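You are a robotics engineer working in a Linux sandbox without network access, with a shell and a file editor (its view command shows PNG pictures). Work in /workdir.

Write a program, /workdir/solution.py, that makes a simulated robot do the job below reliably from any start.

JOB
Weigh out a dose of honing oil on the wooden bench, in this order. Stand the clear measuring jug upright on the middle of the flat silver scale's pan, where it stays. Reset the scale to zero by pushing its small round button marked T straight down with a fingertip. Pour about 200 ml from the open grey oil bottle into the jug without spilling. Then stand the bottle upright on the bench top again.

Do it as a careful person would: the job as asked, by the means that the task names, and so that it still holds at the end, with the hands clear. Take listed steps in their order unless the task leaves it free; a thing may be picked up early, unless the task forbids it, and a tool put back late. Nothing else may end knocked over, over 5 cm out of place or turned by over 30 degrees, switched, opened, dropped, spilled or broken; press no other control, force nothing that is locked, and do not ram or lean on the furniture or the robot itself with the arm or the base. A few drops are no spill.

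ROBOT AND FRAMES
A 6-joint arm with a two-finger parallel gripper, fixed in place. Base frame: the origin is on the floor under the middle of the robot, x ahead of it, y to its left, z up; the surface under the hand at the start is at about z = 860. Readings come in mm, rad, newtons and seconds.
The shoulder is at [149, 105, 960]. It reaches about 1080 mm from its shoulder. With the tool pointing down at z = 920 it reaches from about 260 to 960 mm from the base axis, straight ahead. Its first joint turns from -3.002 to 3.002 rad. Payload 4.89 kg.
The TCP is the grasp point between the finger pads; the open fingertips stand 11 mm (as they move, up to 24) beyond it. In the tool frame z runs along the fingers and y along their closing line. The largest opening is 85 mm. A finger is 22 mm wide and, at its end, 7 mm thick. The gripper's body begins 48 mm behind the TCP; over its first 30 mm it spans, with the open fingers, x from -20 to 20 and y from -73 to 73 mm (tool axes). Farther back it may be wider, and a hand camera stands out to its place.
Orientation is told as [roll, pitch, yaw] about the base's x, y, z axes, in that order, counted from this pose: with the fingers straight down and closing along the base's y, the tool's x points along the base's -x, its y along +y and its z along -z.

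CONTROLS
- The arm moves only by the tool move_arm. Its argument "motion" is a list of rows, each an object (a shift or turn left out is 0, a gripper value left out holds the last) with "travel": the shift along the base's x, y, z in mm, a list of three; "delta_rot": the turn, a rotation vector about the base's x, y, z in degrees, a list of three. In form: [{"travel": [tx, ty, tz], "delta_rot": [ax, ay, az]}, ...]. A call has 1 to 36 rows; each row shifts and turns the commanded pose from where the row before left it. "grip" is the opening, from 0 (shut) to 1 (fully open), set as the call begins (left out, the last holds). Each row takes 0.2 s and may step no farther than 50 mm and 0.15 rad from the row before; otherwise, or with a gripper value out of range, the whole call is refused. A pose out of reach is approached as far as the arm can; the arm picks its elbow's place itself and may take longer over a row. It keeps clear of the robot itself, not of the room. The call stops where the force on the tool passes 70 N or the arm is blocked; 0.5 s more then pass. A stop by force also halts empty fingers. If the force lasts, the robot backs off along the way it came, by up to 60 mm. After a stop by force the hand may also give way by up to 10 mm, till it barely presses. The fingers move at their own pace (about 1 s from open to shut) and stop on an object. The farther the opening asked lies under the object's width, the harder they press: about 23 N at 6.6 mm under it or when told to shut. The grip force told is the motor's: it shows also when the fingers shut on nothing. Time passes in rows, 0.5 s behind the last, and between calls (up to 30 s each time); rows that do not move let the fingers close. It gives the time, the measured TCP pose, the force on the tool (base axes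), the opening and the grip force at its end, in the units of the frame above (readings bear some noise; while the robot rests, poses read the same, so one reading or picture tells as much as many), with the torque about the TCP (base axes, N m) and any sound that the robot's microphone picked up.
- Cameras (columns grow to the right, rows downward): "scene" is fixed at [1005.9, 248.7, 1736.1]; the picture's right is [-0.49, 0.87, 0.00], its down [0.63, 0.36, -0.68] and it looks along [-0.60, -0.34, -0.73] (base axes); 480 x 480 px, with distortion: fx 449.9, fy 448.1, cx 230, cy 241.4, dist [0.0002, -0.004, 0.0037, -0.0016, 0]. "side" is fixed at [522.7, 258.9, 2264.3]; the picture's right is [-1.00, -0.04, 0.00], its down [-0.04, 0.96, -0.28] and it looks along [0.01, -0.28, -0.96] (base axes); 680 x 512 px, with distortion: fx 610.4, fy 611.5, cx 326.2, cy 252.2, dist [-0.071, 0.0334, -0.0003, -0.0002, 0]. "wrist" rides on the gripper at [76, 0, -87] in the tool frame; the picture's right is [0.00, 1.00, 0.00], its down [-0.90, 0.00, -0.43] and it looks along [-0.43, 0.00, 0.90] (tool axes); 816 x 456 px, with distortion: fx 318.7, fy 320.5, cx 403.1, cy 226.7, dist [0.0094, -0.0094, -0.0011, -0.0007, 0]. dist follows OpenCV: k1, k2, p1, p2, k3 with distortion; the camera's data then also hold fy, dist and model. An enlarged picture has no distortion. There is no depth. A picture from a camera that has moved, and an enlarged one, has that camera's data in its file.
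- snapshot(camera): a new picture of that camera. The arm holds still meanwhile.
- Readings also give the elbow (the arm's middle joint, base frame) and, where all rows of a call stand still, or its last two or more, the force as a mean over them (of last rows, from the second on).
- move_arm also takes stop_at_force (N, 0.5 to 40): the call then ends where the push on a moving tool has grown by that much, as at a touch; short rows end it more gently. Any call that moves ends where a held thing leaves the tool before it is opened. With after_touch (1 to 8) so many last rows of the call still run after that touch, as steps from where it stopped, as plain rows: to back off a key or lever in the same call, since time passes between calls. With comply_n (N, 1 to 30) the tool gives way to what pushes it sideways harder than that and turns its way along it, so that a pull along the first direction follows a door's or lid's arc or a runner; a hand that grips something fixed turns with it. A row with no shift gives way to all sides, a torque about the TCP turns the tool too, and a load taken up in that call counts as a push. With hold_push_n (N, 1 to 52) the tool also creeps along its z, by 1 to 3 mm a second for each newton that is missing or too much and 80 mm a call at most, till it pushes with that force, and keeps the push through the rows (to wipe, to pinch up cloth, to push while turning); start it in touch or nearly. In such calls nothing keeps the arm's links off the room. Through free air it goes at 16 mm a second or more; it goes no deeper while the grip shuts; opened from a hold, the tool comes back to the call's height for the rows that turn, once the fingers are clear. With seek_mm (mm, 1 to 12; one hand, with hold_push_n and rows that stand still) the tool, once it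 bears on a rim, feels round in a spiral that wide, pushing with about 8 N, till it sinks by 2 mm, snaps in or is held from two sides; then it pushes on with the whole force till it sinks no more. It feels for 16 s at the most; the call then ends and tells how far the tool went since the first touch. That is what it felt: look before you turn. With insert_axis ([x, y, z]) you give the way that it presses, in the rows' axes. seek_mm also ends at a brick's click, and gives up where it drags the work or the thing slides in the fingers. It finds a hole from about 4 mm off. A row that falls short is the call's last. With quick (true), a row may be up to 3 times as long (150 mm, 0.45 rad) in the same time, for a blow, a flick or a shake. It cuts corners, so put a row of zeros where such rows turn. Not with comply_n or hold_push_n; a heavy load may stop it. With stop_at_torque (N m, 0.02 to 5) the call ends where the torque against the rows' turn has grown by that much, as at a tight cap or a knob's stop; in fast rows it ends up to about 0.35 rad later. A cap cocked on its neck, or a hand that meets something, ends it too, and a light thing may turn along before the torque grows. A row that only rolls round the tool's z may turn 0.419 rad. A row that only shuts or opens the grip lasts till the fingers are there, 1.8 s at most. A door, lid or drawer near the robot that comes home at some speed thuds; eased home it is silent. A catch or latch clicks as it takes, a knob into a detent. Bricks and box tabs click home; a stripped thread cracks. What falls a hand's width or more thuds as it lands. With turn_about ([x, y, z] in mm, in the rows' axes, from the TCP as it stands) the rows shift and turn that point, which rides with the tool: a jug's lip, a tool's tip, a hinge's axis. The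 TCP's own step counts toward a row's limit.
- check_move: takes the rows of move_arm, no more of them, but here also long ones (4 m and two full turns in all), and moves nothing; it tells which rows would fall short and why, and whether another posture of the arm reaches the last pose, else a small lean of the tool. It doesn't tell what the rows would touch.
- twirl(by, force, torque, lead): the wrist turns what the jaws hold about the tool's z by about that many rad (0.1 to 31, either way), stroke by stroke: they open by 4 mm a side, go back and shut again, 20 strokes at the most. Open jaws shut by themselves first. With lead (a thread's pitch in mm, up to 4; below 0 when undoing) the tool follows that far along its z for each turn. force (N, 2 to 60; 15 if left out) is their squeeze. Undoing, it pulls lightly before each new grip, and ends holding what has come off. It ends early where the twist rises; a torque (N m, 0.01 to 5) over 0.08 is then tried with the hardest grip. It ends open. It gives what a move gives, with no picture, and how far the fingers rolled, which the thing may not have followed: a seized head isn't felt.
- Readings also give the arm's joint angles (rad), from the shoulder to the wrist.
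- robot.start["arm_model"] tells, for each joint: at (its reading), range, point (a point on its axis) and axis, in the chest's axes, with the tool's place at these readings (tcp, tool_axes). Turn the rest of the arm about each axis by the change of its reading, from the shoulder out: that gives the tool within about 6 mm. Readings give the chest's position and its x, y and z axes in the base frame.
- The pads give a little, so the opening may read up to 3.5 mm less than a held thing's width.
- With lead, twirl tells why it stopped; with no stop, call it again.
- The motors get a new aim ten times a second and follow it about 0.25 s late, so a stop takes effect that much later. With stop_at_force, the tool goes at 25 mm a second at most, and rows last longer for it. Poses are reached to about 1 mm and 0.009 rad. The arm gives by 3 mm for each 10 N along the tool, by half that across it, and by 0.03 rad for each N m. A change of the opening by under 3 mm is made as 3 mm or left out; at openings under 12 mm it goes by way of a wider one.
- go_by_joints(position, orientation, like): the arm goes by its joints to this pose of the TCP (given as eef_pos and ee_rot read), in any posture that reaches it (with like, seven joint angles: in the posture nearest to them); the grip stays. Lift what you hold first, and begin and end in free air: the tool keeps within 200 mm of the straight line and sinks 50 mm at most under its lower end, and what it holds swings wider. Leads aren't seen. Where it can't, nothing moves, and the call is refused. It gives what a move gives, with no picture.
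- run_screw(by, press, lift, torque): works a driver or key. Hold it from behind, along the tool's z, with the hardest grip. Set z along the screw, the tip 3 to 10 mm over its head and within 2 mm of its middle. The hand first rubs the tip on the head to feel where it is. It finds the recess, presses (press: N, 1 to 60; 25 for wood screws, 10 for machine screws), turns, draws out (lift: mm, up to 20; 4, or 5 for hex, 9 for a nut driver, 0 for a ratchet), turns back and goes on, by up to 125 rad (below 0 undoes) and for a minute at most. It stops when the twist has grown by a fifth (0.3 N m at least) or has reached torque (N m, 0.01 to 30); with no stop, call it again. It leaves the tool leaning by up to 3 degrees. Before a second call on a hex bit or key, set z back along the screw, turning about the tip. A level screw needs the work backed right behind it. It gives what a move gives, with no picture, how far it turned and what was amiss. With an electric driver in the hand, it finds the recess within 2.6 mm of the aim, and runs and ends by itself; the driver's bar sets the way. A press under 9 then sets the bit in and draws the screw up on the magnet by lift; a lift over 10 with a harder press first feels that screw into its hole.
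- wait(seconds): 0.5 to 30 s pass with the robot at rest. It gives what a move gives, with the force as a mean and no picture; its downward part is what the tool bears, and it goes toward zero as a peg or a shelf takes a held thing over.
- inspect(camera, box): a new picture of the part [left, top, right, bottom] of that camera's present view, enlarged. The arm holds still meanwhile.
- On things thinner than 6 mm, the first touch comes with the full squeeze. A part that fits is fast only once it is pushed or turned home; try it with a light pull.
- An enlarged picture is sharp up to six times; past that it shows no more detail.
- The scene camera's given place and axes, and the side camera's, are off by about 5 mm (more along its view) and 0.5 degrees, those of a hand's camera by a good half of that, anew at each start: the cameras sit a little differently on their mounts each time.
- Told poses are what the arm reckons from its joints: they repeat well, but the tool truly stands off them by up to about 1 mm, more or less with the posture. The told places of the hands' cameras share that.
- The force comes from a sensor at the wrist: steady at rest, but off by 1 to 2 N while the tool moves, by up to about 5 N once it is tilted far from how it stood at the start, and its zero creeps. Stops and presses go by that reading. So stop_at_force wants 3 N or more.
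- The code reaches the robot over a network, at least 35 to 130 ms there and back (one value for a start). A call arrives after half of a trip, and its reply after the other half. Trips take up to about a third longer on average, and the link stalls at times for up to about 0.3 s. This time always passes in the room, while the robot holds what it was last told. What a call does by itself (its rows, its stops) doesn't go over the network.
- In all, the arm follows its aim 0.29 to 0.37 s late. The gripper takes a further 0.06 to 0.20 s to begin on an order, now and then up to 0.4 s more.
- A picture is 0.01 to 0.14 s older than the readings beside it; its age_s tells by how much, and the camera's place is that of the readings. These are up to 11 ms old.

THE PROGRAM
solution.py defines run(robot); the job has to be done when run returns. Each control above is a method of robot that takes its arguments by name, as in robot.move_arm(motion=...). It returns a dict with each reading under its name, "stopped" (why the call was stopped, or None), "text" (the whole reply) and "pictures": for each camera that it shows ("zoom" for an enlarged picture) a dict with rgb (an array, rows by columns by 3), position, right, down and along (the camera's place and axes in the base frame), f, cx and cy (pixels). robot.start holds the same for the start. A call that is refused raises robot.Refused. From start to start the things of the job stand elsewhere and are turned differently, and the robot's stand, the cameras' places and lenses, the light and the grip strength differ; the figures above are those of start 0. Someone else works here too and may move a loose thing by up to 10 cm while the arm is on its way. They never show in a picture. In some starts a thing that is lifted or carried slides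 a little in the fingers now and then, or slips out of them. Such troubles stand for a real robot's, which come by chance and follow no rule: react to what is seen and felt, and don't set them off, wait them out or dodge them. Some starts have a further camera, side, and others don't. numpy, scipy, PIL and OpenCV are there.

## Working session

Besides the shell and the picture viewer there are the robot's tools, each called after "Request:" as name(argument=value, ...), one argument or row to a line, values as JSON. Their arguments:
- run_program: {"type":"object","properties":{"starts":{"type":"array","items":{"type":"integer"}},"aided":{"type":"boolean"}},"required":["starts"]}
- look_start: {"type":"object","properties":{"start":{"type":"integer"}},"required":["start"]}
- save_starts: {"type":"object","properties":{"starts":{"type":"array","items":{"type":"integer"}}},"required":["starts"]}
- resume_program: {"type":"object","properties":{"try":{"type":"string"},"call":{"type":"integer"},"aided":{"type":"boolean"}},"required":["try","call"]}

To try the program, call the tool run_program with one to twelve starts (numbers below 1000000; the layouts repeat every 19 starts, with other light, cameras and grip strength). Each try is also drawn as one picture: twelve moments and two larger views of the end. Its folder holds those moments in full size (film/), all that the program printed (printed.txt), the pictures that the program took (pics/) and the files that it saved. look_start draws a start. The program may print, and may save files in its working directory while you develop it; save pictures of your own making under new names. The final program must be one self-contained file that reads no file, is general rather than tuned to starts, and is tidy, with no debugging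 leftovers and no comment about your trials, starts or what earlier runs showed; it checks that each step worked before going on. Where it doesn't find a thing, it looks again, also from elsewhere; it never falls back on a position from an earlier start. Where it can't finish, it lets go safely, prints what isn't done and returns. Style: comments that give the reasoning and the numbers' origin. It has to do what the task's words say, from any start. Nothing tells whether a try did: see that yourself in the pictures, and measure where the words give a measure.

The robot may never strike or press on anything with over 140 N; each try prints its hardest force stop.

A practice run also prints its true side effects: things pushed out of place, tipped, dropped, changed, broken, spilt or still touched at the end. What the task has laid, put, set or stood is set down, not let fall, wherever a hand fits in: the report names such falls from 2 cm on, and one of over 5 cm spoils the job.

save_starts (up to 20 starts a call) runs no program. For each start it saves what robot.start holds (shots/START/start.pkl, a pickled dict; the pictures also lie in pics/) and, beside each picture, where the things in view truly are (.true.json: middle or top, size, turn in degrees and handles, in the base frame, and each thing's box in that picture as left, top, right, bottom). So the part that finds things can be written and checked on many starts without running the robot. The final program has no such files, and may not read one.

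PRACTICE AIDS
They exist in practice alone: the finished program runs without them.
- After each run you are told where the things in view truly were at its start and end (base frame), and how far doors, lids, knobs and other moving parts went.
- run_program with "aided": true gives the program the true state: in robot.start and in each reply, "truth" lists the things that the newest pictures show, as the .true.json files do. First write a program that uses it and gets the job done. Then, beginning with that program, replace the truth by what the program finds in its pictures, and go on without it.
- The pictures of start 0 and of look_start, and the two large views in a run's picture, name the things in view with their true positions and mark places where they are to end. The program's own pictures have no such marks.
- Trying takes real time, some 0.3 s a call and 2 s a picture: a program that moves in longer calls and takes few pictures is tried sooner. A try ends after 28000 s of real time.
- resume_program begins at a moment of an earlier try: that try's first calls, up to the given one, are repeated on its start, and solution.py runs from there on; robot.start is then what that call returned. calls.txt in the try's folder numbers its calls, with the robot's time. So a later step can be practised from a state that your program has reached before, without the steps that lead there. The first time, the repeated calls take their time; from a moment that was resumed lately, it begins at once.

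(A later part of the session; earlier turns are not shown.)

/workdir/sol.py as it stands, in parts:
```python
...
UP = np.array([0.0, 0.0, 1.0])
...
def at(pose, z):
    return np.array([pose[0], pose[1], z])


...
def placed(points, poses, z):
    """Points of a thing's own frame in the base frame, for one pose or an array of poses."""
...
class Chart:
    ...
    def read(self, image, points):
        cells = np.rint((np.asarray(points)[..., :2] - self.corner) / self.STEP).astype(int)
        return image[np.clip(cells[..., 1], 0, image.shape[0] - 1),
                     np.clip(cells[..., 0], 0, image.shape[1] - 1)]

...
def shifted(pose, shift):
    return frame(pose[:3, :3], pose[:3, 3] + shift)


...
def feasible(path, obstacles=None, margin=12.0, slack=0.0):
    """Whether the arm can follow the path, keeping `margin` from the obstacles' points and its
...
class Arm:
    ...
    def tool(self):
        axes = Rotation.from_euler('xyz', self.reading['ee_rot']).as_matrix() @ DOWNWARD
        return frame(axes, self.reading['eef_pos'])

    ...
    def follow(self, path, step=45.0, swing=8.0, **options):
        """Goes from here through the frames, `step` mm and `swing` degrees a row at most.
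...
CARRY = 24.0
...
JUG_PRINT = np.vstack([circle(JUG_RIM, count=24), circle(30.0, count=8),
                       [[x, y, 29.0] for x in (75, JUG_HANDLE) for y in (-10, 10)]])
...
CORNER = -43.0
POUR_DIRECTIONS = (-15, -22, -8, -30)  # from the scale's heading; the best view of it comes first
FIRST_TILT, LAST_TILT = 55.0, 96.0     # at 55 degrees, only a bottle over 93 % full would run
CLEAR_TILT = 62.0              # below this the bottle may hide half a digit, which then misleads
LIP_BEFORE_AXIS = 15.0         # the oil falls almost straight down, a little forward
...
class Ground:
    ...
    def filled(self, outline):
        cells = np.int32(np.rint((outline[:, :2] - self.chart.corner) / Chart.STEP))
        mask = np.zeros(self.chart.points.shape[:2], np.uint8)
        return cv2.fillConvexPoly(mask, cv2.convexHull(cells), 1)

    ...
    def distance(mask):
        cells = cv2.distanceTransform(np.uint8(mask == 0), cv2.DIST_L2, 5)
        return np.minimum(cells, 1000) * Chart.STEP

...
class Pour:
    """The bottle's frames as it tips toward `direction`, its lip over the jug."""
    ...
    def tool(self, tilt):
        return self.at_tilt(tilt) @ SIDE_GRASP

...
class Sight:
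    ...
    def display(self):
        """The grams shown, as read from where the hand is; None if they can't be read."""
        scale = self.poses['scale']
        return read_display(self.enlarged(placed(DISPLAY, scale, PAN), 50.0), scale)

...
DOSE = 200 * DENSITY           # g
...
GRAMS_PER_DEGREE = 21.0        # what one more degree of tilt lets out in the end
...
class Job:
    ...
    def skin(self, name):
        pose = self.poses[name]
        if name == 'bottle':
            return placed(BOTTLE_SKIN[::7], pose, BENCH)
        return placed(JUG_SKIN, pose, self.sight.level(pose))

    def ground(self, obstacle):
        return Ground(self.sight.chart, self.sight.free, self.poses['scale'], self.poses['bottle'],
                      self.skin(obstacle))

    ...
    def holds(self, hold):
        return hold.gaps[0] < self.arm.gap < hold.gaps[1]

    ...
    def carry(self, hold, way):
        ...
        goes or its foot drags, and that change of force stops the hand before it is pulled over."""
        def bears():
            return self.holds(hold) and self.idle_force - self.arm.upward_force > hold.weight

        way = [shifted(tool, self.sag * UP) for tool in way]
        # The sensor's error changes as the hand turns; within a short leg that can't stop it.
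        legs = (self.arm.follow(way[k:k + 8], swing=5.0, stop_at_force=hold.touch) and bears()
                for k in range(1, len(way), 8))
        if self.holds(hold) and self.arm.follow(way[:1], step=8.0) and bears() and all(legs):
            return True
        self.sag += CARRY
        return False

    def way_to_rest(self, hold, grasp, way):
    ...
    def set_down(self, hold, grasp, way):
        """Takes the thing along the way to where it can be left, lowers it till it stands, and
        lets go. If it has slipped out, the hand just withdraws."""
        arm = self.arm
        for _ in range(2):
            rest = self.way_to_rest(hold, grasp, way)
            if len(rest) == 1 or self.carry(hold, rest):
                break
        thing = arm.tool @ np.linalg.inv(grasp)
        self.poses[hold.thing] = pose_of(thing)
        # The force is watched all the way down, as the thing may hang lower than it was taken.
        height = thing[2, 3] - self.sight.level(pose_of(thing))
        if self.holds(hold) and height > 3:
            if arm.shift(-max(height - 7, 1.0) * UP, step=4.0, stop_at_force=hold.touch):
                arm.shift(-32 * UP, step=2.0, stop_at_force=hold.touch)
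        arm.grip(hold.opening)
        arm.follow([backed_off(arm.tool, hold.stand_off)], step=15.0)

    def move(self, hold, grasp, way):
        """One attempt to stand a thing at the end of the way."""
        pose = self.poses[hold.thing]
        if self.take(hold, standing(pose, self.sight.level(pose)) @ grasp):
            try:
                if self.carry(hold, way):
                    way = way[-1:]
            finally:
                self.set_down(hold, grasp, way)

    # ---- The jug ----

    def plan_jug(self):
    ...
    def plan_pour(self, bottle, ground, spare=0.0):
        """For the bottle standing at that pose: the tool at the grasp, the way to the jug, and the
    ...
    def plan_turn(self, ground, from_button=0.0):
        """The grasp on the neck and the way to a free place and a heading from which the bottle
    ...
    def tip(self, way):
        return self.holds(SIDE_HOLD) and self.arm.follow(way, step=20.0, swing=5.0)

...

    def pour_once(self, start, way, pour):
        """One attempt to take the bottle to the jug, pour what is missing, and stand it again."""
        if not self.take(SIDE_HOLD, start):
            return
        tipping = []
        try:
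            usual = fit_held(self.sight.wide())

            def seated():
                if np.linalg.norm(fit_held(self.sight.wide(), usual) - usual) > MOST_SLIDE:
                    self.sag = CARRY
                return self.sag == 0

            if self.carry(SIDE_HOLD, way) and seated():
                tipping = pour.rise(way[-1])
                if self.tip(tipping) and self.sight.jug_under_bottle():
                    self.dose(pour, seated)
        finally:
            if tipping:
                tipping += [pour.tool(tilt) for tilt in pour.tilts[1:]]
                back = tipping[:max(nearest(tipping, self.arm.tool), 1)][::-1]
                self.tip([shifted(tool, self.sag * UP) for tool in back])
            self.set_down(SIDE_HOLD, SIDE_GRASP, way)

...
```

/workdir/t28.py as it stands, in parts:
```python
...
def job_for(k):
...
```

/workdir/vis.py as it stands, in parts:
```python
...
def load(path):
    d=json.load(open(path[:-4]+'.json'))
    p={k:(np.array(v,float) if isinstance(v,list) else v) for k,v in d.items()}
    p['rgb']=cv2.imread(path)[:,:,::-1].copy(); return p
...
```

View /workdir/v/a.png

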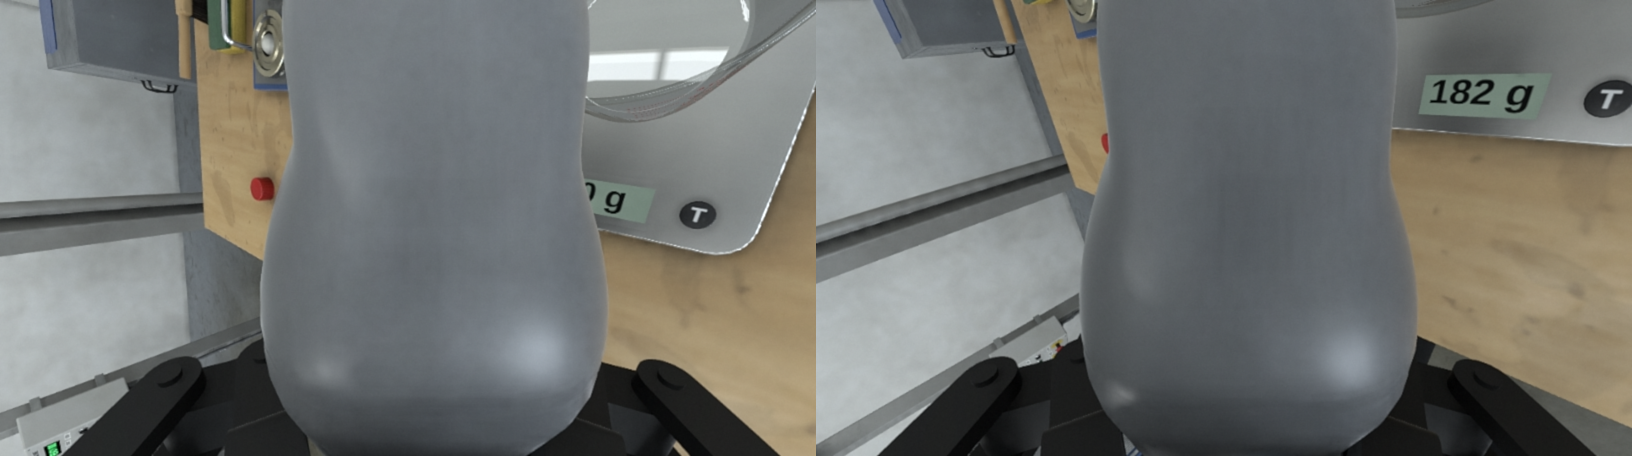

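```bash
cd /workdir && cat t28.py t31.py | head -80; cat replay.py | head -50
```

```text
"""offline planning with jug / bottle moved by up to 100 mm"""
import pickle,glob,sys,time,numpy as np,sol
from sol import *
np.set_printoptions(precision=0,suppress=True,linewidth=200)
runs={int(r.split('start')[1]):r for r in sorted(glob.glob('runs/018_*')+glob.glob('runs/019_*')+glob.glob('runs/020_*'))}
class R:
    def __init__(s,k): s.start=pickle.load(open(f'shots/{k}/start.pkl','rb'))
def job_for(k):
    P=pickle.load(open(runs[k]+'/pics.pkl','rb')); j=Job(R(k)); s=j.sight
    W=[]; T=None
    for who,p,t,rd in P:
        if 'take' in who or 'still' in who or 'move' in who or len(W)>=7: break
        if 'dist' in p: W.append(View(p)); T=t
    s.wood=wood_colour(W[:3])
    for v in W: s.free|=is_wood(s.chart.flatten(v,BENCH),s.wood)
    jug=T['measuring jug']; b=T['honing oil bottle']; sc=T['parts scale pan']
    s.poses['jug']=at(np.array(jug['centre'])-16*toward(jug['yaw']),jug['yaw']); s.poses['bottle']=at(b['centre'],b['yaw']%180); s.poses['scale']=at(sc['top'],sc['yaw']+90)
    return j
rng=np.random.default_rng(int(sys.argv[1]))
for k in map(int,sys.argv[2:]):
    j=job_for(k); s=j.sight; P0={n:p.copy() for n,p in s.poses.items()}; free0=s.free.copy(); out=[]
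    for name,outline in (('jug',JUG_PRINT),('bottle',BOTTLE_PRINT)):
        for i in range(30 if name=='jug' else 6):
            s.poses.update(P0); s.free=free0.copy()
            if name=='bottle': s.poses['jug']=at(P0['scale'],-45)
            g=j.ground(OTHER[name])
            for _ in range(500):
                new=P0[name]+rng.uniform(40,100)*toward(rng.uniform(0,360))+rng.uniform(-180,180)*UP
                if g.room(outline,new)>6: break
            else: continue
            if name=='bottle':
                s.free|=g.distance(g.filled(placed(BOTTLE_PRINT,P0[name],0)))<14; new[2]%=180
            s.poses[name]=new; t=time.process_time()
            try:
                h,d,_,_=LOOKS[name]
                if next(viewpoints(at(new,h),d,(0,-40,40)),None) is None: raise Failed('no viewpoint')
                if name=='jug': j.plan_jug(); r='j'
                else:
                    g=j.ground('jug')
                    if any(j.plan_pour(new+f*UP,g) is not None for f in (0,180)): r='p'
                    else: j.plan_turn(g); r='t'
                    sc=s.poses['scale']; top=placed(BUTTON,sc,PAN)+SHUT_TIPS*UP; obs=np.vstack([j.skin('jug'),j.skin('bottle')]); facing=bearing(at(sc,0)-top)
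                    if not any(feasible([overhead(t_),t_],obs,margin=6.0) for t_ in (frame(turn_z(facing+y)@DOWNWARD,top-o*toward(facing)) for o in (1,5) for y in (0,-20,20,-40,40))): raise Failed('button')
                out.append(f'{r}{time.process_time()-t:.0f}')
            except Failed as e: out.append(f'\n   FAIL {name} {new} scale {P0["scale"]} bottle {s.poses["bottle"]} {str(e)[:30]} {time.process_time()-t:.0f}s\n')
    print(k,' '.join(out),flush=True)
"""offline planning with jug / bottle moved by up to 100 mm"""
import pickle,glob,sys,time,numpy as np,sol
from sol import *
np.set_printoptions(precision=0,suppress=True,linewidth=200)
runs={int(r.split('start')[1]):r for r in sorted(glob.glob('runs/018_*')+glob.glob('runs/019_*')+glob.glob('runs/020_*'))}
class R:
    def __init__(s,k): s.start=pickle.load(open(f'shots/{k}/start.pkl','rb'))
def job_for(k):
    P=pickle.load(open(runs[k]+'/pics.pkl','rb')); j=Job(R(k)); s=j.sight
    W=[]; T=None
    for who,p,t,rd in P:
        if 'take' in who or 'still' in who or 'move' in who or len(W)>=7: break
        if 'dist' in p: W.append(View(p)); T=t
    s.wood=wood_colour(W[:3])
    for v in W: s.free|=is_wood(s.chart.flatten(v,BENCH),s.wood)
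    jug=T['measuring jug']; b=T['honing oil bottle']; sc=T['parts scale pan']
    s.poses['jug']=at(np.array(jug['centre'])-16*toward(jug['yaw']),jug['yaw']); s.poses['bottle']=at(b['centre'],b['yaw']%180); s.poses['scale']=at(sc['top'],sc['yaw']+90)
    return j

rng=np.random.default_rng(int(sys.argv[1]))
for k in map(int,sys.argv[2:]):
    j=job_for(k); s=j.sight; P0={n:p.copy() for n,p in s.poses.items()}; out=[]
    g=j.ground('jug'); s.free|=g.distance(g.filled(placed(BOTTLE_PRINT,P0['bottle'],0)))<14; s.free|=g.distance(g.filled(placed(JUG_PRINT,P0['jug'],0)))<14
    sc=P0['scale']
    for i in range(15):
        s.poses['bottle']=np.array([2000.,2000,0]); s.poses['jug']=np.array([2000.,-2000,0]); g=j.ground('jug')
        while True:
            b=np.array([rng.uniform(380,740),sc[1]+rng.uniform(-120,60),rng.uniform(0,180)])
            if g.room(BOTTLE_PRINT,b)>15: break
        s.poses['bottle']=b; g=j.ground('bottle')
        while True:
            q=np.array([rng.uniform(430,620),sc[1]+rng.uniform(-440,0),rng.uniform(0,360)])
            if g.room(JUG_PRINT,q)>10: break
        s.poses['jug']=q; t=time.process_time(); r=''
"""replays a logged run's replies into the present program, as far as the calls agree"""
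import pickle,numpy as np,sol
class Stop(Exception): pass
class Fake:
    Refused=Stop
    def __init__(s,run,upto=999):
        k=run.split('start')[1]; s.start=pickle.load(open(f'shots/{int(k)%19}/start.pkl','rb'))
        s.R=[r[1] for r in pickle.load(open(f'runs/{run}/reads.pkl','rb'))]; s.P=[p[1] for p in pickle.load(open(f'runs/{run}/pics.pkl','rb'))]; s.n=0; s.upto=upto
    def tick(s):
        s.n+=1
        if s.n>s.upto: raise Stop
    def move_arm(s,**k): s.tick(); return s.R.pop(0)
    def snapshot(s,**k): s.tick(); return {'pictures':{'wrist':s.P.pop(0)}}
    def inspect(s,**k): s.tick(); return {'pictures':{'zoom':s.P.pop(0)}}
def job_at(run,upto):
    j=sol.Job(Fake(run,upto))
    try: j.run()
    except Stop: pass
    return j
```

```bash
cd /workdir && sed -n '1,/return j/p' t28.py > t44.py && cat >> t44.py <<'EOF'
for k in range(19):
    j=job_for(k); s=j.sight; P0={n:p.copy() for n,p in s.poses.items()}; out=[]
    g=j.ground('jug'); s.free|=g.distance(g.filled(placed(JUG_PRINT,P0['jug'],0)))<14
    for d in (-15,-20,-24,-28):
        sol.POUR_DIRECTIONS=(d,); r=''
        for h in (-45,-60,-30):
            s.poses['jug']=at(P0['scale'],h); g=j.ground('jug'); b=P0['bottle']
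            pour=Pour(s.poses['jug'],d)
            if not feasible([pour.tool(t) for t in pour.tilts],j.skin('jug'),slack=0.05): r+='X'; continue
            if h!=-45: r+='.'; continue
            if any(j.plan_pour(b+f*UP,g) is not None for f in (0,180)): r+='p'
            else:
                try: j.plan_turn(g); r+='t'
                except Failed: r+='F'
        out.append(f'{d}:{r} {np.array(pour.heights[::2])}')
    print(k,P0['scale'],' '.join(o if k==0 else o.split(' ')[0] for o in out),flush=True)
EOF
timeout 550 python t44.py
```

```text
0 [ 718. -206.    0.] -15:p.. [105.  86.  70.  52.  37.] -20:p.. [105.  86.  69.  52.  37.] -24:p.. [104.  85.  68.  52.  37.] -28:p.. [102.  83.  67.  50.  36.]
1 [704. -80.   0.] -15:t.. -20:t.. -24:t.. -28:t..
2 [718. -83.   0.] -15:t.. -20:t.. -24:t.. -28:t..
3 [ 810. -130.    0.] -15:t.. -20:t.. -24:t.. -28:t..
4 [ 590. -180.    0.] -15:t.. -20:t.. -24:t.. -28:t..
5 [ 665. -130.    0.] -15:p.. -20:p.. -24:p.. -28:p..
6 [ 718. -143.    0.] -15:t.. -20:t.. -24:t.. -28:t..
7 [ 791. -130.    0.] -15:p.. -20:p.. -24:p.. -28:p..
8 [ 718. -174.    0.] -15:t.. -20:t.. -24:t.. -28:t..
9 [ 661. -130.    0.] -15:t.. -20:t.. -24:t.. -28:t..
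10 [ 659. -130.    0.] -15:t.. -20:t.. -24:t.. -28:t..
11 [ 645. -180.    0.] -15:t.. -20:t.. -24:t.. -28:t..
12 [ 768. -241.    0.] -15:t.. -20:t.. -24:t.. -28:t..
13 [ 792. -180.    0.] -15:p.. -20:p.. -24:p.. -28:p..
14 [ 816. -130.    0.] -15:t.. -20:t.. -24:t.. -28:t..
15 [743. -80.   0.] -15:p.. -20:p.. -24:p.. -28:p..
16 [ 718. -133.    0.] -15:t.. -20:t.. -24:t.. -28:t..
17 [ 707. -130.    0.] -15:p.. -20:p.. -24:p.. -28:p..
18 [ 718. -178.    0.] -15:t.. -20:t.. -24:t.. -28:t..
```

```bash
cd /workdir && cp -r src src_v3 && python - <<'EOF'
def sub(f,a,b):
    s=open(f).read(); assert s.count(a)==1,(f,a,s.count(a)); open(f,'w').write(s.replace(a,b))
s=open('src/g_job.py').read()
a=s.index("        arm = self.arm\n        tilt, flow, misses"); b=s.index("    def pour_once")
s=s[:a]+'''        arm = self.arm
        # What has run out already needs that much more tilt before the next drop comes.
        tilt, misses = CLEAR_TILT + self.grams / GRAMS_PER_DEGREE, 0
        before, then = self.grams, arm.reading['time_s']
        while misses < 3 and seated() and self.tip([pour.tool(tilt)]):
            grams, now = self.sight.display(), arm.reading['time_s']
            # The weight can only grow, and no faster than the neck lets the oil out.
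            if grams is None or not -3 <= grams - self.grams <= 70 * (now - then):
                step, misses = -1.5, misses + 1
            else:
                flow = (grams - self.grams) / (now - then)
                self.grams, then, misses = grams, now, 0
                # The stream's push on the scale is just what still arrives after tipping back.
                left = DOSE - grams
                # The next reading is a second away: stop now if that would be farther off.
                if left < 0.5 * flow + 0.5 or (tilt == LAST_TILT and flow < 1):
                    return
                if grams < before + 2:
                    # Nothing runs yet. Its start shows two steps late, so go by what is missing.
                    step = np.clip(left / 60, 0.6, 2.0)
                else:
                    # Make up for what ran out, and steer toward a flow that dwindles near the end.
                    wanted = np.clip(left / 3, 4.0, 16.0)
                    step = (0.8 * flow + 1.5 * (wanted - flow)) / GRAMS_PER_DEGREE
            tilt = float(np.clip(tilt + step, FIRST_TILT, LAST_TILT))

'''+s[b:]
open('src/g_job.py','w').write(s)
sub('src/e_plan.py',"CLEAR_TILT = 62.0              # below this the bottle may hide half a digit, which then misleads",
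"CLEAR_TILT = 67.0              # below this the bottle may hide a part of the display")
sub('src/e_plan.py',"POUR_DIRECTIONS = (-15, -22, -8, -30)  # from the scale's heading; the best view of it comes first",
"POUR_DIRECTIONS = (-23, -16, -30, -9)  # from the scale's heading; the best view of it comes first")
sub('src/g_job.py','''        def bears():
            return self.holds(hold) and self.idle_force - self.arm.upward_force > hold.weight

        way = [shifted(tool, self.sag * UP) for tool in way]
        # The sensor's error changes as the hand turns; within a short leg that can't stop it.
        legs = (self.arm.follow(way[k:k + 8], swing=5.0, stop_at_force=hold.touch) and bears()
                for k in range(1, len(way), 8))
        if self.holds(hold) and self.arm.follow(way[:1], step=8.0) and bears() and all(legs):
            return True
        self.sag += CARRY
        return False
''','''        arm = self.arm
        way = [shifted(tool, self.sag * UP) for tool in way]

        def bears():
            return self.holds(hold) and self.idle_force - arm.upward_force > hold.weight

        def carried(leg):
            gap = arm.gap        # it shrinks by 2 mm when the jug's rim slides down to the tips
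            return (arm.follow(leg, swing=5.0, stop_at_force=hold.touch)
                    and bears() and arm.gap > gap - 1.5)

        # The sensor's error changes as the hand turns; within a short leg that can't stop it.
        legs = (carried(way[k:k + 8]) for k in range(1, len(way), 8))
        if self.holds(hold) and arm.follow(way[:1], step=8.0) and bears() and all(legs):
            return True
        self.sag += CARRY
        return False
''')
EOF
python build.py; awk 'length>100' sol.py; cat > t45.py <<'EOF'
import glob,pickle,numpy as np
for d in sorted(glob.glob('runs/0[12]*_start*')):
    try: R=pickle.load(open(d+'/reads.pkl','rb'))
    except: continue
    o=[]
    for a,b in zip(R,R[1:]):
        if 'carry' in b[0] and 'carry' in a[0] and abs(a[1]['finger_gap']-b[1]['finger_gap'])>0.4: o.append((a[1]['finger_gap'],b[1]['finger_gap']))
    if o: print(d,o)
EOF
python t45.py
```

```text
runs/020_start14 [(5.3, 4.8)]
runs/020_start18 [(5.2, 4.8)]
runs/023_start201 [(5.1, 4.5)]
runs/023_start207 [(5.2, 4.8)]
runs/024_start222 [(5.2, 4.8)]
runs/025_start303 [(5.0, 2.9)]
runs/025_start310 [(5.3, 4.7)]
```

```bash
cd /workdir && echo '{"320":["partial",100],"321":["partial",150],"322":["nudge","pour",-20,-15]}' > faults.json
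```

```text
(no output)
```

Request:
run_program(
  starts=[306,303,312,313,314,315,316,317,318,320,321,322],
  aided=true,
)

```text
start 306: the program ran to its end; ended at 231 s after 181 calls; force stops 0; side effects: none; picture: runs/026_start306/film.png
truly, at the start (base frame, mm): measuring jug middle [566.0, -470.0, 932.0], turned -150.0 degrees; parts scale pan top [718.0, -83.0, 878.0], turned -90.0 degrees; parts scale tare button middle [614.0, -138.0, 879.0], slid to -0.0 (shut 0.0, open 2.0); honing oil bottle middle [465.0, 197.0, 971.0], turned 138.0 degrees; checking bench top top [790.0, -130.0, 860.0], turned 90.0 degrees
truly, at the end (base frame, mm): measuring jug middle [724.0, -95.0, 950.0], turned -58.0 degrees; parts scale pan top [718.0, -83.0, 878.0], turned -90.0 degrees; parts scale tare button middle [614.0, -138.0, 879.0], slid to -0.0 (shut 0.0, open 2.0); honing oil bottle middle [525.0, 0.0, 971.0], turned 55.0 degrees; checking bench top top [790.0, -130.0, 860.0], turned 90.0 degrees; gauge plunger middle [953.0, -130.0, 1056.0], slid to -0.0 (shut 0.0, open 28.0); parts scale middle [700.0, -83.0, 869.0], turned -90.0 degrees; honed gear blank middle [741.0, 152.0, 884.0], turned 110.0 degrees; honed gear blank middle [839.0, 152.0, 884.0], turned -20.0 degrees
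truly, parts that move: parts scale tare button slides from 0 (shut) to 2 (open) mm: -0 at the start, -0 to -0 on the way, -0 at the end; gauge plunger slides from 0 (shut) to 28 (open) mm: -0 at the start, -0 to -0 on the way, -0 at the end; top bench drawer slides from 0 (shut) to 420 (open) mm: 0 at the start, 0 to 0 on the way, 0 at the end; demagnetiser switch turns from 0 (shut) to 90 (open) degrees: 0 at the start, 0 to 0 on the way, 0 at the end
DONE 183
robot time 230.4 calls 181 real 1052 cpu 10 offset [-6.28 -4.88 12.  ]
{'move_arm': (89, 785), 'snapshot': (49, 142), 'inspect': (43, 113)}

start 303: the program ran to its end; ended at 217 s after 159 calls; force stops 0; side effects: none; picture: runs/026_start303/film.png
truly, at the start (base frame, mm): measuring jug middle [476.0, -480.0, 932.0], turned 84.0 degrees; parts scale pan top [718.0, -178.0, 878.0], turned -90.0 degrees; parts scale tare button middle [614.0, -233.0, 879.0], slid to -0.0 (shut 0.0, open 2.0); honing oil bottle middle [533.0, 110.0, 971.0], turned -177.0 degrees; checking bench top top [790.0, -130.0, 860.0], turned 90.0 degrees
truly, at the end (base frame, mm): measuring jug middle [728.0, -187.0, 950.0], turned -41.0 degrees; parts scale pan top [718.0, -178.0, 878.0], turned -90.0 degrees; parts scale tare button middle [614.0, -233.0, 879.0], slid to -0.0 (shut 0.0, open 2.0); honing oil bottle middle [533.0, -90.0, 971.0], turned -126.0 degrees; checking bench top top [790.0, -130.0, 860.0], turned 90.0 degrees; gauge plunger middle [953.0, -130.0, 1056.0], slid to -0.0 (shut 0.0, open 28.0); parts scale middle [700.0, -178.0, 869.0], turned -90.0 degrees; honed gear blank middle [741.0, 57.0, 884.0], turned 110.0 degrees; honed gear blank middle [839.0, 57.0, 884.0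], turned -20.0 degrees; green peg tray middle [790.0, -465.0, 893.0], turned -90.0 degrees
truly, parts that move: parts scale tare button slides from 0 (shut) to 2 (open) mm: -0 at the start, -0 to -0 on the way, -0 at the end; gauge plunger slides from 0 (shut) to 28 (open) mm: -0 at the start, -0 to -0 on the way, -0 at the end; top bench drawer slides from 0 (shut) to 420 (open) mm: 0 at the start, 0 to 0 on the way, 0 at the end; demagnetiser switch turns from 0 (shut) to 90 (open) degrees: 0 at the start, 0 to 0 on the way, 0 at the end
DONE 180
robot time 216.5 calls 159 real 1084 cpu 10 offset [-2.32  2.69  4.5 ]
{'move_arm': (77, 795), 'snapshot': (44, 155), 'inspect': (38, 124)}

start 312: the program ran to its end; ended at 204 s after 160 calls; force stops 0; side effects: none; picture: runs/026_start312/film.png
truly, at the start (base frame, mm): measuring jug middle [574.0, -373.0, 932.0], turned -82.0 degrees; parts scale pan top [718.0, -174.0, 878.0], turned -90.0 degrees; parts scale tare button middle [614.0, -229.0, 879.0], slid to -0.0 (shut 0.0, open 2.0); honing oil bottle middle [551.0, 98.0, 971.0], turned 29.0 degrees; checking bench top top [790.0, -130.0, 860.0], turned 90.0 degrees
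truly, at the end (base frame, mm): measuring jug middle [728.0, -185.0, 950.0], turned -45.0 degrees; parts scale pan top [718.0, -174.0, 878.0], turned -90.0 degrees; parts scale tare button middle [614.0, -229.0, 879.0], slid to -0.0 (shut 0.0, open 2.0); honing oil bottle middle [529.0, -90.0, 971.0], turned 55.0 degrees; checking bench top top [790.0, -130.0, 860.0], turned 90.0 degrees; gauge plunger middle [953.0, -130.0, 1056.0], slid to -0.0 (shut 0.0, open 28.0); parts scale middle [700.0, -174.0, 869.0], turned -90.0 degrees; honed gear blank middle [741.0, 61.0, 884.0], turned 110.0 degrees; honed gear blank middle [839.0, 61.0, 884.0], turned -20.0 degrees; green peg tray middle [790.0, -465.0, 893.0], turned -90.0 degrees
truly, parts that move: parts scale tare button slides from 0 (shut) to 2 (open) mm: -0 at the start, -0 to -0 on the way, -0 at the end; gauge plunger slides from 0 (shut) to 28 (open) mm: -0 at the start, -0 to -0 on the way, -0 at the end; top bench drawer slides from 0 (shut) to 420 (open) mm: 0 at the start, 0 to 0 on the way, 0 at the end; demagnetiser switch turns from 0 (shut) to 90 (open) degrees: 0 at the start, 0 to 0 on the way, 0 at the end
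DONE 180
robot time 203.6 calls 160 real 1022 cpu 9 offset [-2.38  0.78  7.5 ]
{'move_arm': (78, 786), 'snapshot': (44, 128), 'inspect': (38, 101)}

start 313: the program ran to its end; ended at 195 s after 160 calls; force stops 0; side effects: none; picture: runs/026_start313/film.png
truly, at the start (base frame, mm): measuring jug middle [537.0, -431.0, 932.0], turned -2.0 degrees; parts scale pan top [661.0, -130.0, 878.0], turned -90.0 degrees; parts scale tare button middle [557.0, -185.0, 879.0], slid to -0.0 (shut 0.0, open 2.0); honing oil bottle middle [441.0, 70.0, 971.0], turned 15.0 degrees; checking bench top top [790.0, -130.0, 860.0], turned 90.0 degrees; honed gear blank middle [684.0, 105.0, 884.0], turned 110.0 degrees
truly, at the end (base frame, mm): measuring jug middle [668.0, -142.0, 950.0], turned -61.0 degrees; parts scale pan top [661.0, -130.0, 878.0], turned -90.0 degrees; parts scale tare button middle [557.0, -185.0, 879.0], slid to -0.0 (shut 0.0, open 2.0); honing oil bottle middle [469.0, -46.0, 971.0], turned 56.0 degrees; checking bench top top [790.0, -130.0, 860.0], turned 90.0 degrees; gauge plunger middle [953.0, -130.0, 1056.0], slid to -0.0 (shut 0.0, open 28.0); parts scale middle [643.0, -130.0, 869.0], turned -90.0 degrees; honed gear blank middle [684.0, 105.0, 884.0], turned 110.0 degrees; honed gear blank middle [782.0, 105.0, 884.0], turned -20.0 degrees
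truly, parts that move: parts scale tare button slides from 0 (shut) to 2 (open) mm: -0 at the start, -0 to -0 on the way, -0 at the end; gauge plunger slides from 0 (shut) to 28 (open) mm: -0 at the start, -0 to -0 on the way, -0 at the end; top bench drawer slides from 0 (shut) to 420 (open) mm: 0 at the start, 0 to 0 on the way, 0 at the end
DONE 179
robot time 195.1 calls 160 real 983 cpu 10 offset [-4.72  0.99  3.  ]
{'move_arm': (78, 759), 'snapshot': (44, 120), 'inspect': (38, 93)}

start 314: the program ran to its end; ended at 196 s after 162 calls; force stops 0; side effects: none; picture: runs/026_start314/film.png
truly, at the start (base frame, mm): measuring jug middle [473.0, -414.0, 932.0], turned 65.0 degrees; parts scale pan top [659.0, -130.0, 878.0], turned -90.0 degrees; parts scale tare button middle [555.0, -185.0, 879.0], slid to -0.0 (shut 0.0, open 2.0); honing oil bottle middle [446.0, 173.0, 971.0], turned -128.0 degrees; checking bench top top [790.0, -130.0, 860.0], turned 90.0 degrees
truly, at the end (base frame, mm): measuring jug middle [670.0, -138.0, 950.0], turned -33.0 degrees; parts scale pan top [659.0, -130.0, 878.0], turned -90.0 degrees; parts scale tare button middle [555.0, -185.0, 879.0], slid to -0.0 (shut 0.0, open 2.0); honing oil bottle middle [470.0, -42.0, 971.0], turned -125.0 degrees; checking bench top top [790.0, -130.0, 860.0], turned 90.0 degrees; gauge plunger middle [953.0, -130.0, 1056.0], slid to -0.0 (shut 0.0, open 28.0); parts scale middle [641.0, -130.0, 869.0], turned -90.0 degrees; honed gear blank middle [682.0, 105.0, 884.0], turned 110.0 degrees; honed gear blank middle [780.0, 105.0, 884.0], turned -20.0 degrees
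truly, parts that move: parts scale tare button slides from 0 (shut) to 2 (open) mm: -0 at the start, -0 to -0 on the way, -0 at the end; gauge plunger slides from 0 (shut) to 28 (open) mm: -0 at the start, -0 to -0 on the way, -0 at the end; top bench drawer slides from 0 (shut) to 420 (open) mm: 0 at the start, 0 to 0 on the way, 0 at the end; demagnetiser switch turns from 0 (shut) to 90 (open) degrees: 0 at the start, 0 to 0 on the way, 0 at the end
DONE 179
robot time 195.7 calls 162 real 991 cpu 10 offset [0.25 5.92 3.  ]
{'move_arm': (78, 757), 'snapshot': (45, 127), 'inspect': (39, 97)}

start 315: the program ran to its end; ended at 218 s after 165 calls; force stops 0; side effects: none; picture: runs/026_start315/film.png
truly, at the start (base frame, mm): measuring jug middle [489.0, -581.0, 932.0], turned -169.0 degrees; parts scale pan top [645.0, -180.0, 878.0], turned -90.0 degrees; parts scale tare button middle [541.0, -235.0, 879.0], slid to -0.0 (shut 0.0, open 2.0); honing oil bottle middle [528.0, 79.0, 971.0], turned -88.0 degrees; checking bench top top [790.0, -180.0, 860.0], turned 90.0 degrees
truly, at the end (base frame, mm): measuring jug middle [655.0, -190.0, 950.0], turned -45.0 degrees; parts scale pan top [645.0, -180.0, 878.0], turned -90.0 degrees; parts scale tare button middle [541.0, -235.0, 879.0], slid to -0.0 (shut 0.0, open 2.0); honing oil bottle middle [460.0, -87.0, 971.0], turned -125.0 degrees; checking bench top top [790.0, -180.0, 860.0], turned 90.0 degrees; parts scale middle [627.0, -180.0, 869.0], turned -90.0 degrees; gauge plunger middle [953.0, -180.0, 1056.0], slid to -0.0 (shut 0.0, open 28.0); honed gear blank middle [668.0, 55.0, 884.0], turned 110.0 degrees; honed gear blank middle [766.0, 55.0, 884.0],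 turned -20.0 degrees
truly, parts that move: parts scale tare button slides from 0 (shut) to 2 (open) mm: -0 at the start, -0 to -0 on the way, -0 at the end; gauge plunger slides from 0 (shut) to 28 (open) mm: -0 at the start, -0 to -0 on the way, -0 at the end; top bench drawer slides from 0 (shut) to 420 (open) mm: 0 at the start, 0 to 0 on the way, 0 at the end
DONE 181
robot time 217.8 calls 165 real 1072 cpu 10 offset [-3.83 -1.09  6.  ]
{'move_arm': (81, 759), 'snapshot': (45, 163), 'inspect': (39, 142)}

start 316: the program ran to its end; ended at 292 s after 219 calls; force stops 0; side effects: none; picture: runs/026_start316/film.png
truly, at the start (base frame, mm): measuring jug middle [526.0, -508.0, 932.0], turned -154.0 degrees; parts scale pan top [768.0, -241.0, 878.0], turned -90.0 degrees; parts scale tare button middle [664.0, -296.0, 879.0], slid to -0.0 (shut 0.0, open 2.0); honing oil bottle middle [605.0, -75.0, 971.0], turned 170.0 degrees; checking bench top top [840.0, -180.0, 860.0], turned 90.0 degrees
truly, at the end (base frame, mm): measuring jug middle [778.0, -251.0, 950.0], turned -43.0 degrees; parts scale pan top [768.0, -241.0, 878.0], turned -90.0 degrees; parts scale tare button middle [664.0, -296.0, 879.0], slid to -0.0 (shut 0.0, open 2.0); honing oil bottle middle [576.0, -157.0, 971.0], turned -125.0 degrees; checking bench top top [840.0, -180.0, 860.0], turned 90.0 degrees; gauge plunger middle [1003.0, -180.0, 1056.0], slid to -0.0 (shut 0.0, open 28.0); parts scale middle [750.0, -241.0, 869.0], turned -90.0 degrees; honed gear blank middle [791.0, -6.0, 884.0], turned 110.0 degrees; honed gear blank middle [889.0, -6.0, 884.0], turned -20.0 degrees; green peg tray middle [840.0, -515.0, 893.0], turned -90.0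 degrees
truly, parts that move: parts scale tare button slides from 0 (shut) to 2 (open) mm: -0 at the start, -0 to -0 on the way, -0 at the end; gauge plunger slides from 0 (shut) to 28 (open) mm: -0 at the start, -0 to -0 on the way, -0 at the end; top bench drawer slides from 0 (shut) to 420 (open) mm: 0 at the start, 0 to 0 on the way, 0 at the end; demagnetiser switch turns from 0 (shut) to 90 (open) degrees: 0 at the start, 0 to 0 on the way, 0 at the end
DONE 186
robot time 291.8 calls 219 real 1093 cpu 12 offset [-2.84 -4.2   7.5 ]
{'move_arm': (112, 792), 'snapshot': (58, 167), 'inspect': (49, 123)}

start 317: the program ran to its end; ended at 178 s after 135 calls; force stops 0; side effects: none; picture: runs/026_start317/film.png
truly, at the start (base frame, mm): measuring jug middle [455.0, -530.0, 932.0], turned -67.0 degrees; parts scale pan top [792.0, -180.0, 878.0], turned -90.0 degrees; parts scale tare button middle [688.0, -235.0, 879.0], slid to -0.0 (shut 0.0, open 2.0); honing oil bottle middle [633.0, 210.0, 971.0], turned 80.0 degrees; checking bench top top [790.0, -180.0, 860.0], turned 90.0 degrees
truly, at the end (base frame, mm): measuring jug middle [805.0, -188.0, 950.0], turned -28.0 degrees; parts scale pan top [792.0, -180.0, 878.0], turned -90.0 degrees; parts scale tare button middle [688.0, -235.0, 879.0], slid to -0.0 (shut 0.0, open 2.0); honing oil bottle middle [602.0, -99.0, 971.0], turned 56.0 degrees; checking bench top top [790.0, -180.0, 860.0], turned 90.0 degrees; gauge plunger middle [953.0, -180.0, 1056.0], slid to -0.0 (shut 0.0, open 28.0); parts scale middle [774.0, -180.0, 869.0], turned -90.0 degrees; honed gear blank middle [815.0, 55.0, 884.0], turned 110.0 degrees; honed gear blank middle [913.0, 55.0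, 884.0], turned -20.0 degrees
truly, parts that move: parts scale tare button slides from 0 (shut) to 2 (open) mm: -0 at the start, -0 to -0 on the way, -0 at the end; gauge plunger slides from 0 (shut) to 28 (open) mm: -0 at the start, -0 to -0 on the way, -0 at the end; top bench drawer slides from 0 (shut) to 420 (open) mm: 0 at the start, 0 to 0 on the way, 0 at the end; demagnetiser switch turns from 0 (shut) to 90 (open) degrees: 0 at the start, 0 to 0 on the way, 0 at the end
DONE 177
robot time 177.7 calls 135 real 961 cpu 9 offset [-3.13  0.96  3.  ]
{'move_arm': (63, 727), 'snapshot': (39, 126), 'inspect': (33, 98)}

start 318: the program ran to its end; ended at 188 s after 163 calls; force stops 0; side effects: none; picture: runs/026_start318/film.png
truly, at the start (base frame, mm): measuring jug middle [559.0, -133.0, 932.0], turned 116.0 degrees; parts scale pan top [816.0, -130.0, 878.0], turned -90.0 degrees; parts scale tare button middle [712.0, -185.0, 879.0], slid to -0.0 (shut 0.0, open 2.0); honing oil bottle middle [719.0, 96.0, 971.0], turned 112.0 degrees; checking bench top top [840.0, -130.0, 860.0], turned 90.0 degrees
truly, at the end (base frame, mm): measuring jug middle [827.0, -138.0, 950.0], turned -33.0 degrees; parts scale pan top [816.0, -130.0, 878.0], turned -90.0 degrees; parts scale tare button middle [712.0, -185.0, 879.0], slid to -0.0 (shut 0.0, open 2.0); honing oil bottle middle [625.0, -46.0, 971.0], turned 55.0 degrees; checking bench top top [840.0, -130.0, 860.0], turned 90.0 degrees; gauge plunger middle [1003.0, -130.0, 1056.0], slid to -0.0 (shut 0.0, open 28.0); parts scale middle [798.0, -130.0, 869.0], turned -90.0 degrees; honed gear blank middle [839.0, 105.0, 884.0], turned 110.0 degrees; honed gear blank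 middle [937.0, 105.0, 884.0], turned -20.0 degrees
truly, parts that move: parts scale tare button slides from 0 (shut) to 2 (open) mm: -0 at the start, -0 to -0 on the way, -0 at the end; gauge plunger slides from 0 (shut) to 28 (open) mm: -0 at the start, -0 to -0 on the way, -0 at the end; demagnetiser switch turns from 0 (shut) to 90 (open) degrees: 0 at the start, 0 to 0 on the way, 0 at the end
DONE 182
robot time 188.2 calls 163 real 988 cpu 10 offset [0.76 0.13 6.  ]
{'move_arm': (79, 765), 'snapshot': (45, 120), 'inspect': (39, 93)}

start 320: the program ran to its end; ended at 268 s after 218 calls; force stops 0; side effects: none; picture: runs/026_start320/film.png
truly, at the start (base frame, mm): measuring jug middle [564.0, -468.0, 932.0], turned 80.0 degrees; parts scale pan top [718.0, -133.0, 878.0], turned -90.0 degrees; parts scale tare button middle [614.0, -188.0, 879.0], slid to -0.0 (shut 0.0, open 2.0); honing oil bottle middle [490.0, -45.0, 971.0], turned -41.0 degrees; checking bench top top [790.0, -80.0, 860.0], turned 90.0 degrees
truly, at the end (base frame, mm): measuring jug middle [727.0, -143.0, 950.0], turned -43.0 degrees; parts scale pan top [718.0, -133.0, 878.0], turned -90.0 degrees; parts scale tare button middle [614.0, -188.0, 879.0], slid to -0.0 (shut 0.0, open 2.0); honing oil bottle middle [526.0, -50.0, 971.0], turned -124.0 degrees; checking bench top top [790.0, -80.0, 860.0], turned 90.0 degrees; gauge plunger middle [953.0, -80.0, 1056.0], slid to -0.0 (shut 0.0, open 28.0); parts scale middle [700.0, -133.0, 869.0], turned -90.0 degrees; honed gear blank middle [741.0, 102.0, 884.0], turned 110.0 degrees; honed gear blank middle [839.0, 102.0, 884.0], turned -20.0 degrees; green peg tray middle [790.0, -415.0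, 893.0], turned -90.0 degrees
truly, parts that move: parts scale tare button slides from 0 (shut) to 2 (open) mm: -0 at the start, -0 to -0 on the way, -0 at the end; gauge plunger slides from 0 (shut) to 28 (open) mm: -0 at the start, -0 to -0 on the way, -0 at the end; top bench drawer slides from 0 (shut) to 420 (open) mm: 0 at the start, 0 to 0 on the way, 0 at the end; demagnetiser switch turns from 0 (shut) to 90 (open) degrees: 0 at the start, 0 to 0 on the way, 0 at the end
DONE 192
robot time 267.6 calls 218 real 1126 cpu 12 offset [4.75 0.06 0.  ]
{'move_arm': (105, 832), 'snapshot': (62, 165), 'inspect': (51, 119)}

start 321: the program ran to its end; ended at 243 s after 208 calls; force stops 0; side effects: none; picture: runs/026_start321/film.png
truly, at the start (base frame, mm): measuring jug middle [557.0, -420.0, 932.0], turned 60.0 degrees; parts scale pan top [707.0, -130.0, 878.0], turned -90.0 degrees; parts scale tare button middle [603.0, -185.0, 879.0], slid to -0.0 (shut 0.0, open 2.0); honing oil bottle middle [563.0, 120.0, 971.0], turned -92.0 degrees; checking bench top top [840.0, -130.0, 860.0], turned 90.0 degrees
truly, at the end (base frame, mm): measuring jug middle [715.0, -141.0, 950.0], turned -45.0 degrees; parts scale pan top [707.0, -130.0, 878.0], turned -90.0 degrees; parts scale tare button middle [603.0, -185.0, 879.0], slid to -0.0 (shut 0.0, open 2.0); honing oil bottle middle [513.0, -52.0, 971.0], turned -125.0 degrees; checking bench top top [840.0, -130.0, 860.0], turned 90.0 degrees; gauge plunger middle [1003.0, -130.0, 1056.0], slid to -0.0 (shut 0.0, open 28.0); parts scale middle [689.0, -130.0, 869.0], turned -90.0 degrees; honed gear blank middle [730.0, 105.0, 884.0], turned 110.0 degrees; honed gear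 blank middle [828.0, 105.0, 884.0], turned -20.0 degrees
truly, parts that move: parts scale tare button slides from 0 (shut) to 2 (open) mm: -0 at the start, -0 to -0 on the way, -0 at the end; gauge plunger slides from 0 (shut) to 28 (open) mm: -0 at the start, -0 to -0 on the way, -0 at the end; top bench drawer slides from 0 (shut) to 420 (open) mm: 0 at the start, 0 to 0 on the way, 0 at the end; demagnetiser switch turns from 0 (shut) to 90 (open) degrees: 0 at the start, 0 to 0 on the way, 0 at the end
DONE 191
robot time 242.4 calls 208 real 1163 cpu 12 offset [-0.23 -0.19  1.5 ]
{'move_arm': (95, 836), 'snapshot': (62, 179), 'inspect': (51, 137)}

start 322: the program ran to its end; ended at 344 s after 244 calls; force stops 0; side effects: none; picture: runs/026_start322/film.png
truly, at the start (base frame, mm): measuring jug middle [476.0, -480.0, 932.0], turned 84.0 degrees; parts scale pan top [718.0, -178.0, 878.0], turned -90.0 degrees; parts scale tare button middle [614.0, -233.0, 879.0], slid to -0.0 (shut 0.0, open 2.0); honing oil bottle middle [533.0, 110.0, 971.0], turned -177.0 degrees; checking bench top top [790.0, -130.0, 860.0], turned 90.0 degrees; parts scale middle [700.0, -178.0, 869.0], turned -90.0 degrees
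truly, at the end (base frame, mm): measuring jug middle [730.0, -186.0, 950.0], turned -29.0 degrees; parts scale pan top [718.0, -178.0, 878.0], turned -90.0 degrees; parts scale tare button middle [614.0, -233.0, 879.0], slid to -0.0 (shut 0.0, open 2.0); honing oil bottle middle [527.0, -97.0, 971.0], turned -125.0 degrees; checking bench top top [790.0, -130.0, 860.0], turned 90.0 degrees; gauge plunger middle [953.0, -130.0, 1056.0], slid to -0.0 (shut 0.0, open 28.0); parts scale middle [700.0, -178.0, 869.0], turned -90.0 degrees; honed gear blank middle [741.0, 57.0, 884.0], turned 110.0 degrees; honed gear blank middle [839.0, 57.0, 884.0], turned -20.0 degrees; green peg tray middle [790.0, -465.0, 893.0], turned -90.0 degrees
truly, parts that move: parts scale tare button slides from 0 (shut) to 2 (open) mm: -0 at the start, -0 to -0 on the way, -0 at the end; gauge plunger slides from 0 (shut) to 28 (open) mm: -0 at the start, -0 to -0 on the way, -0 at the end; top bench drawer slides from 0 (shut) to 420 (open) mm: 0 at the start, 0 to 0 on the way, 0 at the end; demagnetiser switch turns from 0 (shut) to 90 (open) degrees: 0 at the start, 0 to 0 on the way, 0 at the end
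DONE 184
robot time 343.2 calls 244 real 1124 cpu 12 offset [1.35 4.2  4.5 ]
{'move_arm': (131, 813), 'snapshot': (62, 175), 'inspect': (51, 125)}
```

```bash
cd /workdir && ./story.sh runs/026_* | cut -c1-260; for k in 320 321 316; do echo $k; grep "read_display" runs/026_start$k/log.txt | sed "s/.*(\(.*\), 'tilt', \(.*\))/\1@\2/" | tr '\n' ' '; echo; done; grep -n "offset" runs/02[56]*/printed.txt | sed 's/robot time.*offset//' | sort -t[ -k2 | head -30
```

```text
026_start303 |JUG |click 0g |NECK 0g |SIDE u0.37 h7 h8 h7 h8 down(tilt 3 foot 859.0) 180g
026_start306 |JUG |click 0g |NECK 0g |NECK 0g |SIDE u0.29 183g
026_start312 |JUG |click 0g |NECK 0g |SIDE u0.43 180g
026_start313 |JUG |click 0g |NECK 0g |SIDE u0.43 179g
026_start314 |JUG |click 0g |NECK 0g |SIDE u0.37 down(tilt 3 foot 859.0) 179g
026_start315 |JUG |click 0g |NECK 0g |SIDE u0.44 181g
026_start316 |JUG |press-stop |JUG |click 0g |NECK 0g |SIDE carry-stop 0g |SIDE u0.4 186g
026_start317 |JUG |click 0g |SIDE u0.39 177g
026_start318 |JUG |click 0g |NECK 0g |SIDE u0.36 182g
026_start320 |JUG |click 0g |NECK 0g |SIDE u0.43 h35 115g |SIDE u0.49 192g
026_start321 |JUG |click 0g |SIDE u0.42 h34 168g |SIDE u0.51 191g
026_start322 |JUG |click 0g |NECK 0g |JUG NUDGED |SIDE u0.09! |JUG 0g |click 0g |SIDE u0.47 184g
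320
0@60.7 0@60.6 0@66.9 0@69.2 0@70.9 0@73.2 0@74.7 16@77.1 41@77.9 59@77.9 73@78.7 90@79.5 107@80.4 115@60.7 115@72.9 115@73.1 115@74.9 115@75.7 115@77.1 115@78.0 115@79.1 117@80.4 125@81.5 139@82.3 157@82.7 172@83.1 185@83.1 192@60.6 
321
0@60.6 0@67.0 0@68.9 0@71.3 0@73.0 0@74.7 14@77.1 39@77.6 58@78.6 76@78.7 90@79.5 108@80.4 125@80.7 142@81.9 162@82.2 168@60.4 168@75.2 168@75.4 168@76.4 168@76.9 168@77.4 168@77.9 168@79.0 168@79.0 168@79.7 168@80.5 168@81.0 171@81.6 175@81.6 179@82.1 186@82.3 191@60.5 
316
0@68.6 0@68.5 0@68.7 0@66.8 0@69.2 0@71.0 0@72.9 0@74.9 17@77.0 40@77.9 59@77.9 74@79.4 94@79.5 109@80.2 125@81.1 143@81.6 159@82.4 175@82.3 187@82.2 186@68.6 
runs/025_start300/printed.txt:2: [ 1.34  0.7  -1.5 ]
runs/025_start311/printed.txt:2: [ 1.54 -0.5   1.5 ]
runs/025_start302/printed.txt:2: [ 1.78 -1.75  3.  ]
runs/025_start308/printed.txt:2: [ 3.04  0.53 -3.  ]
runs/026_start321/printed.txt:2: [-0.23 -0.19  1.5 ]
runs/025_start301/printed.txt:2: [-0.67 -2.95  0.  ]
runs/025_start310/printed.txt:2: [-1.55 -4.13  3.  ]
runs/025_start303/printed.txt:2: [-2.01  2.74  3.  ]
runs/026_start303/printed.txt:2: [-2.32  2.69  4.5 ]
runs/026_start312/printed.txt:2: [-2.38  0.78  7.5 ]
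runs/026_start316/printed.txt:2: [-2.84 -4.2   7.5 ]
runs/026_start317/printed.txt:2: [-3.13  0.96  3.  ]
runs/025_start304/printed.txt:2: [-3.53 -3.7   6.  ]
runs/025_start305/printed.txt:2: [-3.72  0.64  7.5 ]
runs/026_start315/printed.txt:2: [-3.83 -1.09  6.  ]
runs/025_start309/printed.txt:2: [-4.45 -2.84 10.5 ]
runs/026_start313/printed.txt:2: [-4.72  0.99  3.  ]
runs/025_start306/printed.txt:2: [-6.16 -4.96 12.  ]
runs/026_start306/printed.txt:2: [-6.28 -4.88 12.  ]
runs/026_start314/printed.txt:2: [0.25 5.92 3.  ]
runs/026_start318/printed.txt:2: [0.76 0.13 6.  ]
runs/026_start322/printed.txt:2: [1.35 4.2  4.5 ]
runs/025_start307/printed.txt:2: [3.88 0.05 1.5 ]
runs/026_start320/printed.txt:2: [4.75 0.06 0.  ]
```

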